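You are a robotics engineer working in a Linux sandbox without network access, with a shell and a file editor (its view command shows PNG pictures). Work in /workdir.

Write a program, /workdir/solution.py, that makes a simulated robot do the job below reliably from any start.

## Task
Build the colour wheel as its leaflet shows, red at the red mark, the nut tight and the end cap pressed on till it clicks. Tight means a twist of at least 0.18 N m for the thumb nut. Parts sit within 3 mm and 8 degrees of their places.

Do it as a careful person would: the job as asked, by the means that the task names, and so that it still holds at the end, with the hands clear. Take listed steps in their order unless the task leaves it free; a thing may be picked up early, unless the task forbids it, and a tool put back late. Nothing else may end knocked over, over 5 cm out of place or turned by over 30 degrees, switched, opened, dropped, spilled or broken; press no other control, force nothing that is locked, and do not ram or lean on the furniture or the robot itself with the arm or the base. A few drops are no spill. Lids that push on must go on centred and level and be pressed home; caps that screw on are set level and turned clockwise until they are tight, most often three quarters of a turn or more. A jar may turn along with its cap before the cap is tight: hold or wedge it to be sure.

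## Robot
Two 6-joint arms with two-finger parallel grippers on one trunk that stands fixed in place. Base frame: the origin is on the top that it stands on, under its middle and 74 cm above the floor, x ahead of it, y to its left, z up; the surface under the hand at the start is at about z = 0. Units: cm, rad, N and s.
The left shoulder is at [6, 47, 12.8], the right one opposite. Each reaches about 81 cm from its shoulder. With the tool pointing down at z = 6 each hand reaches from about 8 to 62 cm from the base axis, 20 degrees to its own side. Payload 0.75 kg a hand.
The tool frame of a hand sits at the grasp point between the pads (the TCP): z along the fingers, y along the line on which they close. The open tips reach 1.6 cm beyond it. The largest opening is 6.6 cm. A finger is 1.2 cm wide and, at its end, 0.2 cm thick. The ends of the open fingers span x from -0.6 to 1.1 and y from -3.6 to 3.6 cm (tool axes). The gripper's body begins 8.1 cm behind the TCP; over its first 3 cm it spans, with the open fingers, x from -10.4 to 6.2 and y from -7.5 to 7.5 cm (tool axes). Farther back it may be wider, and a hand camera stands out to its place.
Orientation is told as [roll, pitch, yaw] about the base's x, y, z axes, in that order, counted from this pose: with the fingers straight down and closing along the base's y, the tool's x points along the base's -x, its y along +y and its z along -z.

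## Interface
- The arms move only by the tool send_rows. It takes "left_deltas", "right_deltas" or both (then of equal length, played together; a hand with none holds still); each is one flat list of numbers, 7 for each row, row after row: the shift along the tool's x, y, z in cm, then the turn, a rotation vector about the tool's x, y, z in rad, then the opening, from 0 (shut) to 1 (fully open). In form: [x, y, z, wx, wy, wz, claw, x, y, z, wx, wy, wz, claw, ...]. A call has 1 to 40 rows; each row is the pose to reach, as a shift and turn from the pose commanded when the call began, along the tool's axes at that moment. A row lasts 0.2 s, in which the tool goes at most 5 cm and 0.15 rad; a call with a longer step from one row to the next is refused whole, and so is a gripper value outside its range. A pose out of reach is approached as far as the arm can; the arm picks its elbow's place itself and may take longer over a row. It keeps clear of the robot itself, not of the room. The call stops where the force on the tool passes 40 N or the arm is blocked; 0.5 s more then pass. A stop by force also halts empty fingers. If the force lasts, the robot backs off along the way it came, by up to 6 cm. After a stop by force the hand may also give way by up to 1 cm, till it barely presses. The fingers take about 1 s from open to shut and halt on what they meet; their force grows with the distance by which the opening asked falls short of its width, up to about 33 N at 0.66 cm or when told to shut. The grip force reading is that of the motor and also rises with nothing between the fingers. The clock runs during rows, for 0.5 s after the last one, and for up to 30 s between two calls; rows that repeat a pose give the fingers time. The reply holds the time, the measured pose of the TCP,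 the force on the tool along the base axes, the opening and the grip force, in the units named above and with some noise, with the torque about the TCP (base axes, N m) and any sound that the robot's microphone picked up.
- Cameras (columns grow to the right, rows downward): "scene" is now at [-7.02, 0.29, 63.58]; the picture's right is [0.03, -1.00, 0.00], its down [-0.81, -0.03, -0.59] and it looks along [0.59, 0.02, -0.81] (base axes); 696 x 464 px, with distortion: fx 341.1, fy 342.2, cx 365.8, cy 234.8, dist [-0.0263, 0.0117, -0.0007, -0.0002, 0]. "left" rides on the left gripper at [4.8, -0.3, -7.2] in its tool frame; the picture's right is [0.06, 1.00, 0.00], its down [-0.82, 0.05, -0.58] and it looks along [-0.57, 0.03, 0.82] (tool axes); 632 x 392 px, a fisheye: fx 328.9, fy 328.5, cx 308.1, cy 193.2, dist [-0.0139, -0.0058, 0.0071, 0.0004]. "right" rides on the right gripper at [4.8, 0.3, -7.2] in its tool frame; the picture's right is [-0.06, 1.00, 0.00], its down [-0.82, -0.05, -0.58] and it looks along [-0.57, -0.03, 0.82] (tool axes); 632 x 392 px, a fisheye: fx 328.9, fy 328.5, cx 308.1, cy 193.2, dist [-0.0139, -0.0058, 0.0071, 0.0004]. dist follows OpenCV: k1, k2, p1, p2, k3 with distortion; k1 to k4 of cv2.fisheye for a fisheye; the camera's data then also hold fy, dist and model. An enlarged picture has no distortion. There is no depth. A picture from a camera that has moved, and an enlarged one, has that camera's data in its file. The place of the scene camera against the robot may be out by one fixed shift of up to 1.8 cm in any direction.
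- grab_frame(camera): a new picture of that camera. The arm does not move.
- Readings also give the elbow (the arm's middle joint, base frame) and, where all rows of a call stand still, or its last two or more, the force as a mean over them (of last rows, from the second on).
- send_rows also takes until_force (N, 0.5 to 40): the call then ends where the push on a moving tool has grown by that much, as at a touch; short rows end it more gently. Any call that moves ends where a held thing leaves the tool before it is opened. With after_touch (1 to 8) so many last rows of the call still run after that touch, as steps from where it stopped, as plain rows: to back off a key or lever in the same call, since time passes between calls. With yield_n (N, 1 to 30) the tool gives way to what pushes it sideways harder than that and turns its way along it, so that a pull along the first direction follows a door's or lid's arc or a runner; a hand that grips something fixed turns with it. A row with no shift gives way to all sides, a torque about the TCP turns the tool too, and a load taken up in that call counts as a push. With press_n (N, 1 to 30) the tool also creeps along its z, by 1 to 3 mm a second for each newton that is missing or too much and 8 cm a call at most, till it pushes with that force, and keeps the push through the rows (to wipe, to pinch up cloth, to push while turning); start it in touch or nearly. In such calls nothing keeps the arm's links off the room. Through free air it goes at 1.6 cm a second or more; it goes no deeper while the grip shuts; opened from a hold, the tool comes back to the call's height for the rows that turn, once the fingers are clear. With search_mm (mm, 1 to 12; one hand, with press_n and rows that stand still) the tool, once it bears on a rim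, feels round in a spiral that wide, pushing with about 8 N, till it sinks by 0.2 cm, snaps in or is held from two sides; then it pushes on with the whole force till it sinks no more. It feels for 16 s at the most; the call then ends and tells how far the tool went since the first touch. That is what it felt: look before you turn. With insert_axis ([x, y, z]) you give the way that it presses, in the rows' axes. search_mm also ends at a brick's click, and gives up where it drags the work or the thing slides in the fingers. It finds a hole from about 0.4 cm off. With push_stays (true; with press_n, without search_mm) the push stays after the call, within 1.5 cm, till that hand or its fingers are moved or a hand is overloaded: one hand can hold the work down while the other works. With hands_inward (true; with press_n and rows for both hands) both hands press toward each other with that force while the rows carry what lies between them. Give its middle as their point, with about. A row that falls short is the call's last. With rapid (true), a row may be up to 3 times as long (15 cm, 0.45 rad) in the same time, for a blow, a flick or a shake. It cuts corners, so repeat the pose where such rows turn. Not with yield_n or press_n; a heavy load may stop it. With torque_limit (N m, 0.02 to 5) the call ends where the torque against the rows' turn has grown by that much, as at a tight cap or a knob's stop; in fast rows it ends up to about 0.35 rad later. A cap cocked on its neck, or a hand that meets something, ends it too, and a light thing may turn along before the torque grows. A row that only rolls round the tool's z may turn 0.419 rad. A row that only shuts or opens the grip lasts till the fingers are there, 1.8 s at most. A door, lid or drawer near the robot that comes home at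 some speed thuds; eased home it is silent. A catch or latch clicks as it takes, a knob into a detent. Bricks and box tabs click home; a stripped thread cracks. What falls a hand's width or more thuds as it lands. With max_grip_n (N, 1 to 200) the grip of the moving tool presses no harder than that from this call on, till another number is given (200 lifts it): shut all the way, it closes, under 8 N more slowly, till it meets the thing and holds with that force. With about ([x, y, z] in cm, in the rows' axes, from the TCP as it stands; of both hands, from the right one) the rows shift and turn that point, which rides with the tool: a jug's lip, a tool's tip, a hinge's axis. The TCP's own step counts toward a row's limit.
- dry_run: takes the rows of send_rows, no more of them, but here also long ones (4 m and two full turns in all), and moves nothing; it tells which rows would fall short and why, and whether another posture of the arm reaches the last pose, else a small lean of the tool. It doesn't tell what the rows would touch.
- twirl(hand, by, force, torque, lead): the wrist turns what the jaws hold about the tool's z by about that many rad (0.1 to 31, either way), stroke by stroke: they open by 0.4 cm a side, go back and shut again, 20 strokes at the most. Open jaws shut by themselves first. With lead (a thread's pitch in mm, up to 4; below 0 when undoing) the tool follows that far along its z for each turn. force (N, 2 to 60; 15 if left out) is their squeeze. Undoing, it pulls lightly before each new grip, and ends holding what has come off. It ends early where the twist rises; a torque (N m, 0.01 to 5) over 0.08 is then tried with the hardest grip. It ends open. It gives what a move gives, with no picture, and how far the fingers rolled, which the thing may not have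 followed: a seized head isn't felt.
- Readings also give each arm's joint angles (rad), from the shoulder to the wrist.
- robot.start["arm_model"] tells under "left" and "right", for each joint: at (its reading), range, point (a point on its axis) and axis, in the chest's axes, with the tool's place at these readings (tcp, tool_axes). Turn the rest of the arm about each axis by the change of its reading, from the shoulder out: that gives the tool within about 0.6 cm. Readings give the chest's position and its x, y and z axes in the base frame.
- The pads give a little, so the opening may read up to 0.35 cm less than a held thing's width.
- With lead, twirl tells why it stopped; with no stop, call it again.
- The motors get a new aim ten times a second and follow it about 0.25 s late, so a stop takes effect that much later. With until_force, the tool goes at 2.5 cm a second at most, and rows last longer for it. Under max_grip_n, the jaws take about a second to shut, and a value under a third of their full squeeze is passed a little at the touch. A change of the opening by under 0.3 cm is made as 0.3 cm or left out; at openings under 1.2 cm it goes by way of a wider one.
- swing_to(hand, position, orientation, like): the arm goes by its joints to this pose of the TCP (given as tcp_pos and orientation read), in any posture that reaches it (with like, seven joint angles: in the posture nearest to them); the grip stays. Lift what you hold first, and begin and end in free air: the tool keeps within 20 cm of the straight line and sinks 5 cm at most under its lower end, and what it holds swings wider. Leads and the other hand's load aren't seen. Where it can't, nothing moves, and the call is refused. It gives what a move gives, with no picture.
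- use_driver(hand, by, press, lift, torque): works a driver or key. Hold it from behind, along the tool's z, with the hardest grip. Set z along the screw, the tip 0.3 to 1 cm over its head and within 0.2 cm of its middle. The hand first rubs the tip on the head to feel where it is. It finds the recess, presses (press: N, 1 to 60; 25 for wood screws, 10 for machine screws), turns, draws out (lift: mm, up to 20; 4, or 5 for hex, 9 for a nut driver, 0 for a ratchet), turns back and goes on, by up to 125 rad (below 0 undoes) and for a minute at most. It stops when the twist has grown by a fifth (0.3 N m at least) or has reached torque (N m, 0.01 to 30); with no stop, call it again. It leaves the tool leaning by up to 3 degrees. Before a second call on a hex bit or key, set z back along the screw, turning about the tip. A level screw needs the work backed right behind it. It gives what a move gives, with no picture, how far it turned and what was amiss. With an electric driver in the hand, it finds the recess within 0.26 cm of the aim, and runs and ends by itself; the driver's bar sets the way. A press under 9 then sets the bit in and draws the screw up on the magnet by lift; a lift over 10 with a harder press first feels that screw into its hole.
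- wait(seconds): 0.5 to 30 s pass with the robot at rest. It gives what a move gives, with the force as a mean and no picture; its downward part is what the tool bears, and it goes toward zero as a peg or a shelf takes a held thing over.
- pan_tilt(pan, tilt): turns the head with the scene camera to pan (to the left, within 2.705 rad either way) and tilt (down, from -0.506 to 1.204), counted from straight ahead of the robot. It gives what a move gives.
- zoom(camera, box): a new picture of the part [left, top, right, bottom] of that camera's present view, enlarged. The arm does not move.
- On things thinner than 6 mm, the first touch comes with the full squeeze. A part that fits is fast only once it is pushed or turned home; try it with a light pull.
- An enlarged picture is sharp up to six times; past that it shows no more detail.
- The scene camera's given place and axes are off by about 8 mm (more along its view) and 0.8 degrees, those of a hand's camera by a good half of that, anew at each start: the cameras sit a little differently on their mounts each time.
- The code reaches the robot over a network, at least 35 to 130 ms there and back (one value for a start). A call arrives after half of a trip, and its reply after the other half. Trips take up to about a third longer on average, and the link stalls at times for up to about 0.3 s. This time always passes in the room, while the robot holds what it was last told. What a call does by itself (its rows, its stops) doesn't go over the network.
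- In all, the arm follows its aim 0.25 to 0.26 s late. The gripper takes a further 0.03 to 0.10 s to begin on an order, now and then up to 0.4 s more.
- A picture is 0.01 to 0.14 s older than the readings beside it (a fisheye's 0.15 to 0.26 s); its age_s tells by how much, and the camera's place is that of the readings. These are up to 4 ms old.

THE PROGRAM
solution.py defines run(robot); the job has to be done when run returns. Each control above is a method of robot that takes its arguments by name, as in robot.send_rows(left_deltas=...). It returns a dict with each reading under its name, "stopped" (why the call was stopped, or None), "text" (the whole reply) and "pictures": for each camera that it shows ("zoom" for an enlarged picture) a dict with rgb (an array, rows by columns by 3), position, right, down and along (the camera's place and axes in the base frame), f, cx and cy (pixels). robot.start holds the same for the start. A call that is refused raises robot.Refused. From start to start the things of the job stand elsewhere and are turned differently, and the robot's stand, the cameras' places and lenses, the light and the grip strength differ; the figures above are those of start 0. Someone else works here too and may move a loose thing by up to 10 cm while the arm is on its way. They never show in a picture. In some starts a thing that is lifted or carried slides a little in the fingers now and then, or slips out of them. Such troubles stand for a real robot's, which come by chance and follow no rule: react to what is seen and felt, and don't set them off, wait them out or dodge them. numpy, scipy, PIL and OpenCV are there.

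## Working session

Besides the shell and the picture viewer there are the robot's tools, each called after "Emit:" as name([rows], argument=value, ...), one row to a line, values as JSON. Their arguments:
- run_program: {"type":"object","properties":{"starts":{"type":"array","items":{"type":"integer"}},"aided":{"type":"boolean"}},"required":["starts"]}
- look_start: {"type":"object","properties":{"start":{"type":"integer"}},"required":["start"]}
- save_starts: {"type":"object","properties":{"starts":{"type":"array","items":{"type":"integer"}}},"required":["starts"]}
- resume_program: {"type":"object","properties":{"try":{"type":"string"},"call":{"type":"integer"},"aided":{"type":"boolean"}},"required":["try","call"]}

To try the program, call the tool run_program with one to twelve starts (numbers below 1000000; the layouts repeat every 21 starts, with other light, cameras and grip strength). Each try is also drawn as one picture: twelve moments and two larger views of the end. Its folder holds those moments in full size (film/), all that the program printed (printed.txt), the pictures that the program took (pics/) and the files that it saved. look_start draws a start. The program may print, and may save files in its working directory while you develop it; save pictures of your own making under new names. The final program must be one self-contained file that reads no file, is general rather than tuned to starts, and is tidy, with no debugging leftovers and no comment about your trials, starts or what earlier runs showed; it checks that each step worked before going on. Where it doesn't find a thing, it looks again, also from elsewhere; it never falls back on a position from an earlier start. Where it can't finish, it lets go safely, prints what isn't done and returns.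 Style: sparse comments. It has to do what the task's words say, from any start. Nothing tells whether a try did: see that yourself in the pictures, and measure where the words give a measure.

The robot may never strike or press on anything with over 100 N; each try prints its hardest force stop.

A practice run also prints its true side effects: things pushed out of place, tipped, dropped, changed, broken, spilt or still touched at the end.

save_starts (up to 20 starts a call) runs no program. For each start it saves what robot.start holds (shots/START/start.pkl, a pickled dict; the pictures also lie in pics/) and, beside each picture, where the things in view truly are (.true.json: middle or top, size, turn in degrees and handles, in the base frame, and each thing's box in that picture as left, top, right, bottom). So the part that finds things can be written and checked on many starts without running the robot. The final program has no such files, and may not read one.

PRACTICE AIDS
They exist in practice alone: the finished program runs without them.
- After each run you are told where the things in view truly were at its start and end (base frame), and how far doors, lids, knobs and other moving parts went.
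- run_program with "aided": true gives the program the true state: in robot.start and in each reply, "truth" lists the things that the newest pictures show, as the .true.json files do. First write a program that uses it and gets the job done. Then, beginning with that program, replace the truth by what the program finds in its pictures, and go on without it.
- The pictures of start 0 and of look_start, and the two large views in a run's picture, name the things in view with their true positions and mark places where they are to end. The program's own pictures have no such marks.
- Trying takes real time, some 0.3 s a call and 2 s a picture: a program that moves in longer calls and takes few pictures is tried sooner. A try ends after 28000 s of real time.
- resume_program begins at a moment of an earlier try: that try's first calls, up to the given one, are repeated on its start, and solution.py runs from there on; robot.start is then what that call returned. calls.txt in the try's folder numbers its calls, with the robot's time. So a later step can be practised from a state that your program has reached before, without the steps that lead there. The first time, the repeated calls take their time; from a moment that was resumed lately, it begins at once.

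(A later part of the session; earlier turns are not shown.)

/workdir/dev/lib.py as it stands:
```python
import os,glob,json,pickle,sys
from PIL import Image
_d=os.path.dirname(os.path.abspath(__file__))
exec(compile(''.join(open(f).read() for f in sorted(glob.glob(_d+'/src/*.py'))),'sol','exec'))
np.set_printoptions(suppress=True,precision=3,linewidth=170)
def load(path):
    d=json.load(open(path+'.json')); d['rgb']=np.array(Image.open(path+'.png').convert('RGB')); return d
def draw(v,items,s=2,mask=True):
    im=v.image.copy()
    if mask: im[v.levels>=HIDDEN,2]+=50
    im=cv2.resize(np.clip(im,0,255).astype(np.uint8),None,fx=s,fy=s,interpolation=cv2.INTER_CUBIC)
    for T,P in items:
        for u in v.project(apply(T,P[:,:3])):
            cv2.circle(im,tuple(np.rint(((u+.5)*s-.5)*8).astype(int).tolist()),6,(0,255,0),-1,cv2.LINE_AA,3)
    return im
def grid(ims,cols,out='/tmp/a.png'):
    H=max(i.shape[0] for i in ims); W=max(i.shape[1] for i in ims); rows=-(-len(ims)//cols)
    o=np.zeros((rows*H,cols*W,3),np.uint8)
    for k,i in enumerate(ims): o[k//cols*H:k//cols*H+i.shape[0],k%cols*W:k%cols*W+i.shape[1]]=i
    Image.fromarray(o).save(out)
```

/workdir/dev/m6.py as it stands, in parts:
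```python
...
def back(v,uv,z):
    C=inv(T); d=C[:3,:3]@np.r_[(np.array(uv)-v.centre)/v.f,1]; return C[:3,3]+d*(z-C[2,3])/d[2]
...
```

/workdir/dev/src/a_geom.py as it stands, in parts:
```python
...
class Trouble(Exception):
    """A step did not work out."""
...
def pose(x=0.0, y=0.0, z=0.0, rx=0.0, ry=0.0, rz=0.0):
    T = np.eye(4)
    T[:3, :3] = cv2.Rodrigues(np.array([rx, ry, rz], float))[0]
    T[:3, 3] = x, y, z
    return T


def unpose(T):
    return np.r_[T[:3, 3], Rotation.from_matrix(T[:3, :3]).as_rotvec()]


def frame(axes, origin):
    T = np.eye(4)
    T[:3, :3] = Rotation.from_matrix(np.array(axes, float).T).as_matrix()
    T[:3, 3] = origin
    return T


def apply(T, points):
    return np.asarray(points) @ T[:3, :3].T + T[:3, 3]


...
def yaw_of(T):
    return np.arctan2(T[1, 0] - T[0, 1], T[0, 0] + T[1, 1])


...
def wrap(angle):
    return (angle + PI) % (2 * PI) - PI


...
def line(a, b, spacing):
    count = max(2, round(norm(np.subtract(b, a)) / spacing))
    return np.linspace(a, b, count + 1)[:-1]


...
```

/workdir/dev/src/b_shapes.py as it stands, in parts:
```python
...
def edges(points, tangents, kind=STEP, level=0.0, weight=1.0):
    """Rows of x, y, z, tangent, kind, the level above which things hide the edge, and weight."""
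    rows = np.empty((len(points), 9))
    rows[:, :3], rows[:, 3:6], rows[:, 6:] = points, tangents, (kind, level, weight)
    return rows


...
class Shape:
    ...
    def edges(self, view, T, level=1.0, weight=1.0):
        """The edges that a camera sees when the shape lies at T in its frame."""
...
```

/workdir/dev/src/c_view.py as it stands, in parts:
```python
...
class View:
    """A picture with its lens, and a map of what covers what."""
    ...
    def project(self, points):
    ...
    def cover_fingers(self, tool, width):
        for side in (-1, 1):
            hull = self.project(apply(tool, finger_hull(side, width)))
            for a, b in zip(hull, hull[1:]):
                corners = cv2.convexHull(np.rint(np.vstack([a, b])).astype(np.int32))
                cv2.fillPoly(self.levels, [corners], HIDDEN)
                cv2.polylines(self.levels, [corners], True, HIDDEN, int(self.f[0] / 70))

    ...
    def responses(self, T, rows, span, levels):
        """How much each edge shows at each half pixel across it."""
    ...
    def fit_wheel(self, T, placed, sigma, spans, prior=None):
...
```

View /tmp/a.png

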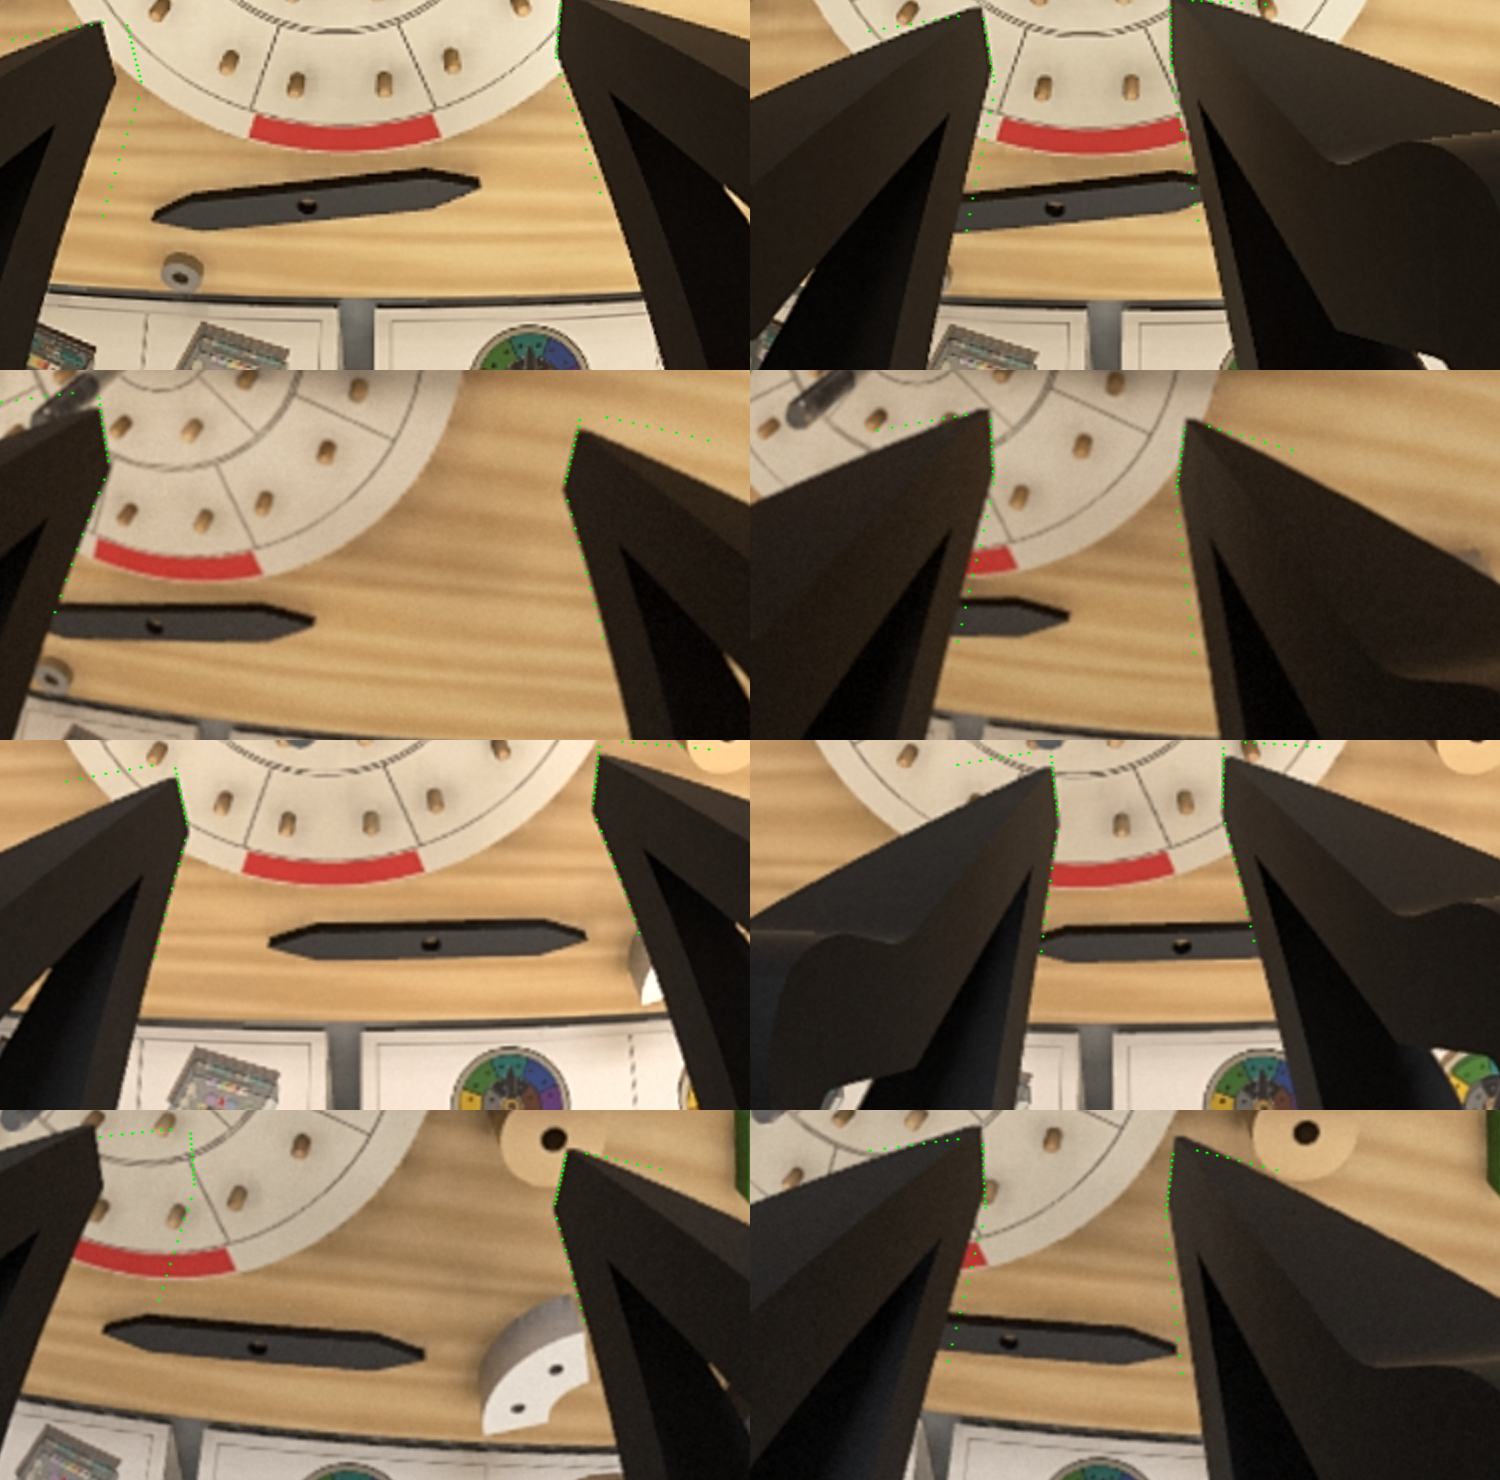

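```bash
cd /workdir/dev; export OMP_NUM_THREADS=1 OPENBLAS_NUM_THREADS=1; cat > src/e_arm.py <<'E'
# ---------------------------------------------------------------- arms

JOINTS = [0, 1, 3, 4, 5, 6]
SAG = np.array([0, -0.005, -0.028, 0, 0, 0])


class Arm:
    """One arm, steered by its joints so that their offsets, sag and friction can be allowed for."""

    def __init__(self, robot, side):
        self.robot, self.side = robot, side
        start = robot.start
        model, chest = start["arm_model"][side], frame(start["chest axes"], start["chest position"])
        self.zero, self.range = np.take(model["at"], JOINTS), np.take(model["range"], JOINTS, 0)
        self.points = apply(chest, np.take(model["point"], JOINTS, 0))
        self.axes = np.take(model["axis"], JOINTS, 0) @ chest[:3, :3].T
        self.axes /= norm(self.axes, axis=1, keepdims=True)
        self.twists = np.zeros((6, 4, 4))
        self.twists[:, :3, :3] = np.cross(np.eye(3), self.axes[:, None])
        self.twists[:, :3, 3] = np.cross(self.points, self.axes)
        self.tool_at_zero = chest @ frame(model["tool_axes"], model["tcp"])
        self.shoulder, elbow, wrist = self.points[[1, 2, 4]]
        self.wrist = apply(inv(self.tool_at_zero), wrist)
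        self.stretch = norm(elbow - self.shoulder) + norm(wrist - elbow)
        self.q, self.slack, self.claw = self.zero, np.zeros(6), 1.0
        self.read(start)
        self.stated_mount = inv(self.forward(self.q)) @ View(start["pictures"][side]).stated
        self.base, self.offsets, self.mount = np.eye(4), np.zeros(6), self.stated_mount

    def chain(self, q):
        turn = (q - self.zero)[:, None, None]
        links = np.eye(4) + np.sin(turn) * self.twists + (1 - np.cos(turn)) * (self.twists @ self.twists)
        return np.array(list(itertools.accumulate(links, np.matmul)))

    def forward(self, q):
        return self.chain(q)[-1] @ self.tool_at_zero

    def jacobian(self, q):
        chain = self.chain(q)
        T = chain[-1] @ self.tool_at_zero
        axes = (chain[:, :3, :3] @ self.axes[..., None])[..., 0]
        points = (chain[:, :3, :3] @ self.points[..., None])[..., 0] + chain[:, :3, 3]
        return T, np.c_[np.cross(axes, T[:3, 3] - points), axes].T

    def inverse(self, goal, q):
        for _ in range(20):
            T, J = self.jacobian(q)
            error = np.r_[goal[:3, 3] - T[:3, 3], cv2.Rodrigues(goal[:3, :3] @ T[:3, :3].T)[0].ravel()]
            step = np.linalg.solve(J, error)
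            q = q + step / max(1, 2 * abs(step).max())
            if abs(step).max() < 1e-4:
                break
        return q

    def tool_at(self, q):
        return self.base @ self.forward(q + self.offsets)

    @property
    def tool(self):
        return self.tool_at(self.q)

    def spare_reach(self, T):
        return self.stretch - norm(apply(inv(self.base) @ T, self.wrist) - self.shoulder)

    def joints(self, T, margin=0.0):
        """The joint readings at which the tool truly is at T, or None if it can't get there."""
        if self.spare_reach(T) < 0.25 + margin:
            return None
        goal = inv(self.base) @ T
        x, y, _ = apply(goal, self.wrist) - self.shoulder
        heading = np.arctan2(y, x)
        q = self.inverse(goal, np.array([heading, 0.2, 1.3, 0, 1.6, heading - yaw_of(goal @ DOWN)])) - self.offsets
        q[5] = wrap(q[5])
        room = 0.03 + 0.15 * margin
        return q if (q > self.range[:, 0] + room).all() and (q < self.range[:, 1] - room).all() else None

    def need(self, T):
        q = self.joints(T)
        if q is None:
            raise Trouble(f"the {self.side} hand can't reach its goal")
        return q

    def read(self, reply):
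        T = pose(*reply[self.side + "_tcp_pos"])
        T[:3, :3] = Rotation.from_euler("xyz", reply[self.side + "_orientation"]).as_matrix()
        self.q = self.inverse(T @ DOWN, np.take(reply[self.side + "_joint angles"], JOINTS))
        self.width, self.reply = reply[self.side + "_width"], reply

    def friction(self, q):
        """How far the command has to lead each joint before it moves."""
        reach = norm(self.forward(q)[:2, 3] - self.shoulder[:2])
        return np.array([4, 1.5 + 0.26 * reach, 10.5, 3, 3, 4]) / 1000

    def send(self, path, free=True, **options):
        """Plays a list of joint positions. With free, nothing but friction holds the arm back."""
        for first in range(0, len(path), 40):
            origin, rows = inv(self.forward(self.q + SAG + self.slack)), []
            before, last, lead = self.q, self.q, self.slack
            for q in path[first:first + 40]:
                band = self.friction(q)
                turning = abs(q - last) > 3e-4
                lead, last = np.where(turning, band * np.sign(q - last), lead), np.where(turning, q, last)
                rows += [*unpose(origin @ self.forward(last + SAG + lead)), self.claw]
            self.read(self.robot.send_rows(**{self.side + "_deltas": [float(x) for x in rows]}, **options))
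            self.slack = last + lead - self.q
            if self.reply["stopped"]:
                self.slack = np.zeros(6)
                return False
            if free:
                moved = (abs(self.q - before) > 1.5e-3) & (last != before)
                self.slack = np.where(moved, band * np.sign(lead), np.clip(self.slack, -band, band))
        return True

    def swing(self, *goals):
        """Goes through the given poses, joint by joint in between."""
        path, last = [], self.q
        for q in map(self.need, goals):
            J = self.jacobian((q + last) / 2)[1] @ (q - last)
            count = int(max(norm(J[:3]) / 2.6, norm(J[3:]) / 0.11, abs(q - last).max() / 0.11)) + 2
            share = np.linspace(0, 1, count + 1)[1:, None]
            path += list(last + (q - last) * (share - 0.04 * np.sin(2 * PI * share)))
            last = q
        if not self.send(path + [last]):
            raise Trouble(f"the {self.side} hand met something on its way")

    def glide(self, goal, stride=0.5, free=True, **options):
        """Goes to a pose in a straight line."""
        start = self.tool
        way = unpose(inv(start) @ goal)
        count = int(max(norm(way[:3]) / stride, norm(way[3:]) / 0.08)) + 1
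        path = [self.need(start @ pose(*way * k / count)) for k in range(1, count + 1)]
        return self.send(path + path[-1:], free, **options)

    def miss(self, goal, point=(0, 0, 0)):
        return apply(goal, point) - apply(self.tool, point)

    def settle(self, goal, across=0.04, height=0.1, point=(0, 0, 0)):
        """Brings a point of the tool close to its goal, at last with the wrist, which sticks least."""
        for attempt in range(7):
            miss, turn = self.miss(goal, point), unpose(inv(self.tool) @ goal)[3:]
            coarse = abs(miss[2]) > height or norm(turn) > 0.014 or norm(miss) > 0.25
            if not coarse and norm(miss[:2]) < across:
                return True
            step = self.need(goal) - self.q
            if coarse:
                step[abs(step) < 1.2e-3] = 0
            else:
                J = np.array([apply(self.tool_at(self.q + e * 1e-4), point) - apply(self.tool, point)
                              for e in np.eye(6)[3:5]]).T / 1e-4
                step = np.r_[0, 0, 0, np.linalg.solve(J[:2], miss[:2]), step[5] * (abs(step[5]) > 4e-3)]
            self.send([self.q + step] * 2)
        return False

    def jaws(self, width, **options):
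        self.claw = float(np.clip(width / FULL_OPEN, 0, 1))
        self.send([self.q] * 2, False, **options)

    def look(self, box=None):
        """A picture from the hand's camera, or a part of it enlarged, with the fingers masked."""
        if box is None:
            view = View(self.robot.grab_frame(camera=self.side)["pictures"][self.side])
            self.lens = view
        else:
            view = View(self.robot.zoom(camera=self.side, box=box)["pictures"]["zoom"])
        view.mount = self.mount @ inv(self.forward(self.q) @ self.stated_mount) @ view.stated
        view.mount = self.mount @ frame(view.stated[:3, :3].T @ self.lens_axes(), (0, 0, 0)) if False else view.mount
        view.pose = self.tool @ view.mount
        view.cover_fingers(inv(view.mount), self.width)
        return view

    def calibrate(self, sightings, fingers=None):
        """Fits the base, the joints' offsets and the camera's mount to sightings of the wheel."""
        def unpack(x):
            return pose(*x[:6]) @ base, x[6:12], pose(*x[12:]) @ self.stated_mount

        def errors(x):
            base, offsets, mount = unpack(x)
            seen = [unpose(base @ self.forward(q + offsets) @ mount @ T) / (0.04, 0.04, 0.05, 0.002, 0.002, 0.002)
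                    for q, T in sightings]
            prior = np.r_[x[3:5] / 0.005, offsets / (0.005, 0.007, 0.007, 0.04, 0.03, 0.03), x[12:15] / 0.6, x[15:] / 0.007]
            if fingers is not None:
                prior = np.r_[prior, (mount[:3, 3] - fingers) / 0.03]
            return np.r_[np.ravel(seen), prior]

        base = pose(*self.base[:3, 3], rz=yaw_of(self.base))
        fit = least_squares(errors, np.zeros(18), loss="soft_l1", f_scale=2, x_scale="jac")
        self.base, self.offsets, self.mount = unpack(fit.x)
        return np.abs(fit.fun[:6 * len(sightings)]).reshape(-1, 6).max(1)
E
cat > f1.py <<'E'
from lib import *
import types,time
out={}
for run in ('005_start1','005_start5'):
    log=pickle.load(open(f'../runs/{run}/log.pkl','rb')); fits=pickle.load(open(f'/tmp/fits_{run}.pkl','rb'))
    for h in ('right','left'):
        A=Arm(types.SimpleNamespace(start=log[0][2]),h); A.base=inv(pose(32.2,-4.7,2.7)); obs=[];vs=[]
        for i,c,Tc,T,sc in fits:
            if c==h:
                r=[r for n,kw,r in log[:i] if n=='send_rows'][-1]; A.read(r); v=View(log[i][2]['pictures'][h])
                v.cover_fingers(inv(A.stated_mount),A.width)
                T,sh,n=v.fit_wheel(T,[],(1,1,1,.05,.05,.05),(8,4,3,2))
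                obs.append((A.inverse(v.stated@inv(A.stated_mount),A.q),T)); vs.append((i,A.width))
        for n in (4,6,len(obs)):
            t=time.time(); e=A.calibrate(obs[:n])
            print(run,h,n,round(time.time()-t,2),unpose(inv(A.base)),np.degrees(A.offsets).round(2),unpose(A.mount@inv(A.stated_mount)),e.max().round(1))
        out[run,h]=(A.mount,vs,obs)
pickle.dump(out,open('/tmp/mounts.pkl','wb'))
E
python f1.py
```

```text
005_start1 right 4 0.37 [31.92  -4.961  2.803  0.001  0.003 -0.007] [ 0.    0.01  0.16 -1.63  1.95 -1.59] [-0.708  0.522  0.255 -0.002 -0.007 -0.001] 0.6
005_start1 right 6 0.53 [31.936 -4.946  2.777  0.001  0.003 -0.009] [ 0.    0.04  0.14 -1.65  1.96 -1.48] [-0.723  0.523  0.269 -0.003 -0.007 -0.001] 0.6
005_start1 right 16 1.19 [31.957 -4.94   2.653  0.002  0.006 -0.012] [ 0.    0.27  0.02 -1.57  1.98 -1.32] [-0.658  0.5    0.287 -0.003 -0.01  -0.001] 1.2
005_start1 left 4 0.23 [31.051 -5.675  2.575  0.004 -0.001 -0.021] [-0.   -0.21 -0.06  4.29 -0.71 -1.27] [-0.192  0.432  0.892 -0.006  0.     0.001] 0.8
005_start1 left 6 0.42 [31.063 -5.581  2.61   0.005 -0.003 -0.024] [-0.   -0.27  0.02  4.21 -0.68 -1.4 ] [-0.197  0.459  0.846 -0.006 -0.     0.001] 1.0
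005_start1 left 16 1.04 [31.126 -5.597  2.703  0.005 -0.008 -0.026] [ 0.   -0.33 -0.05  4.1  -0.64 -1.54] [-0.201  0.448  0.855 -0.007 -0.001  0.001] 1.0
005_start5 right 4 0.38 [33.112 -5.397  2.705  0.001 -0.    -0.015] [ 0.    0.02 -0.03 -2.88 -0.36 -1.34] [ 0.056 -0.372 -0.377  0.001 -0.007 -0.001] 0.8
005_start5 right 6 0.55 [33.102 -5.403  2.736  0.001 -0.    -0.014] [ 0.    0.03 -0.08 -2.88 -0.29 -1.36] [ 0.062 -0.356 -0.393  0.001 -0.007 -0.001] 0.8
005_start5 right 16 1.1 [33.104 -5.407  2.804  0.003  0.    -0.017] [-0.    0.05 -0.15 -2.86 -0.2  -1.21] [ 0.084 -0.356 -0.436  0.001 -0.009 -0.001] 1.3
005_start5 left 4 0.22 [32.214 -4.724  2.708  0.002 -0.002  0.   ] [-0.   -0.08  0.01  0.35 -0.37  1.05] [-0.446  0.57   0.718  0.001 -0.003 -0.001] 0.4
005_start5 left 6 0.39 [32.205 -4.602  2.802  0.004 -0.003 -0.001] [-0.   -0.17  0.1   0.26 -0.29  0.99] [-0.434  0.591  0.632  0.001 -0.004 -0.001] 0.5
005_start5 left 16 0.85 [32.276 -4.574  2.834  0.003 -0.004 -0.001] [ 0.   -0.21  0.14  0.15 -0.3   0.99] [-0.445  0.609  0.622  0.002 -0.004 -0.001] 3.1
```

```bash
cd /workdir/dev; export OMP_NUM_THREADS=1 OPENBLAS_NUM_THREADS=1; cat > f2.py <<'E'
from lib import *
M=pickle.load(open('/tmp/mounts.pkl','rb'))
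def fingers(w,p):
    xn,xf,z,dy,sf,rec,so,zo=p
    rows=[]
    for s in (-1,1):
        y=w/2+dy
        def seg(p,q,n): 
            p=np.array(p)*(1,s,1);q=np.array(q)*(1,s,1); rows.append(edges(np.linspace(p,q,n+2)[1:-1],(q-p)/norm(q-p)))
        seg((xf,y,z),(xn,y,z),10)
        seg((xf,y,z),(xf-2.5*sf,y+2.5*rec,z-2.5),10)
        seg((xn,y+.2,z-zo),(xn+2*sf,y+.2+2*so,z-zo-2),10)
    return np.vstack(rows)
ims=[]
for (run,h),(mount,vs,obs) in M.items():
    log=pickle.load(open(f'../runs/{run}/log.pkl','rb'))
    V=[(View(log[i][2]['pictures'][h]),w) for i,w in vs[-4:-1]]
    p=np.array([.55,-.6,1.6,0,.35,.07,.42,0.3]); T=inv(mount); dyc=0
    for span in (14,10,8,5,4,3,3,2):
        JJ=[];oo=[];ww=[]
        for v,w in V:
            rows=fingers(w,p); uv,nr,resp,vis=v.responses(T,rows,span,v.levels)
            j=np.clip(resp.argmax(1),1,4*span-1); i=np.arange(len(j)); a,b,c=resp[i,j-1],resp[i,j],resp[i,j+1]
            oo.append(-span+j*.5+np.clip(0.25*(a-c)/np.minimum(a-2*b+c,-1e-6),-.3,.3)); ww.append(np.clip((b-.1)/.2,0,1))
            JJ.append(np.c_[np.array([((v.project(apply(T,fingers(w,p+e*1e-5)[:,:3]))-uv)*nr).sum(1)/1e-5 for e in np.eye(8)]).T,v.jacobian(T,rows,uv,nr)[:,1]])
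        J=np.vstack(JJ);o=np.hstack(oo);w0=np.hstack(ww);x=np.zeros(9); S=np.diag([1,1,1,1,10,10,10,1,1.])*3
        for _ in range(8):
            w=w0/(1+((o-J@x)*4/span)**2); x=np.linalg.solve(J.T@(J*w[:,None])+S,J.T@(w*o))
        p+=x[:8]; T=T@pose(y=x[8]); dyc+=x[8]
    print(run,h,p,dyc,np.median(abs(o-J@x)))
    for v,w in V[::2]: ims.append(draw(v,[(T,fingers(w,p))],2)[200:480,300:950])
grid(ims,2)
E
python f2.py
```

```text
005_start1 right [ 0.424 -0.183  1.628  0.001  0.326  0.088  0.087 -1.119] 0.08365419728551302 0.13199240148555447
005_start1 left [ 0.686 -0.136  1.511  0.002  0.307  0.081  0.167 -0.437] -0.03052042923985656 0.19390195020512258
005_start5 right [ 0.612 -0.214  1.679  0.002  0.321  0.085  0.135 -0.423] -0.08377607202647354 0.20514135107780945
005_start5 left [ 0.531 -0.189  1.473 -0.001  0.323  0.088  0.106 -0.754] 0.1132069988450424 0.20845171676475582
```

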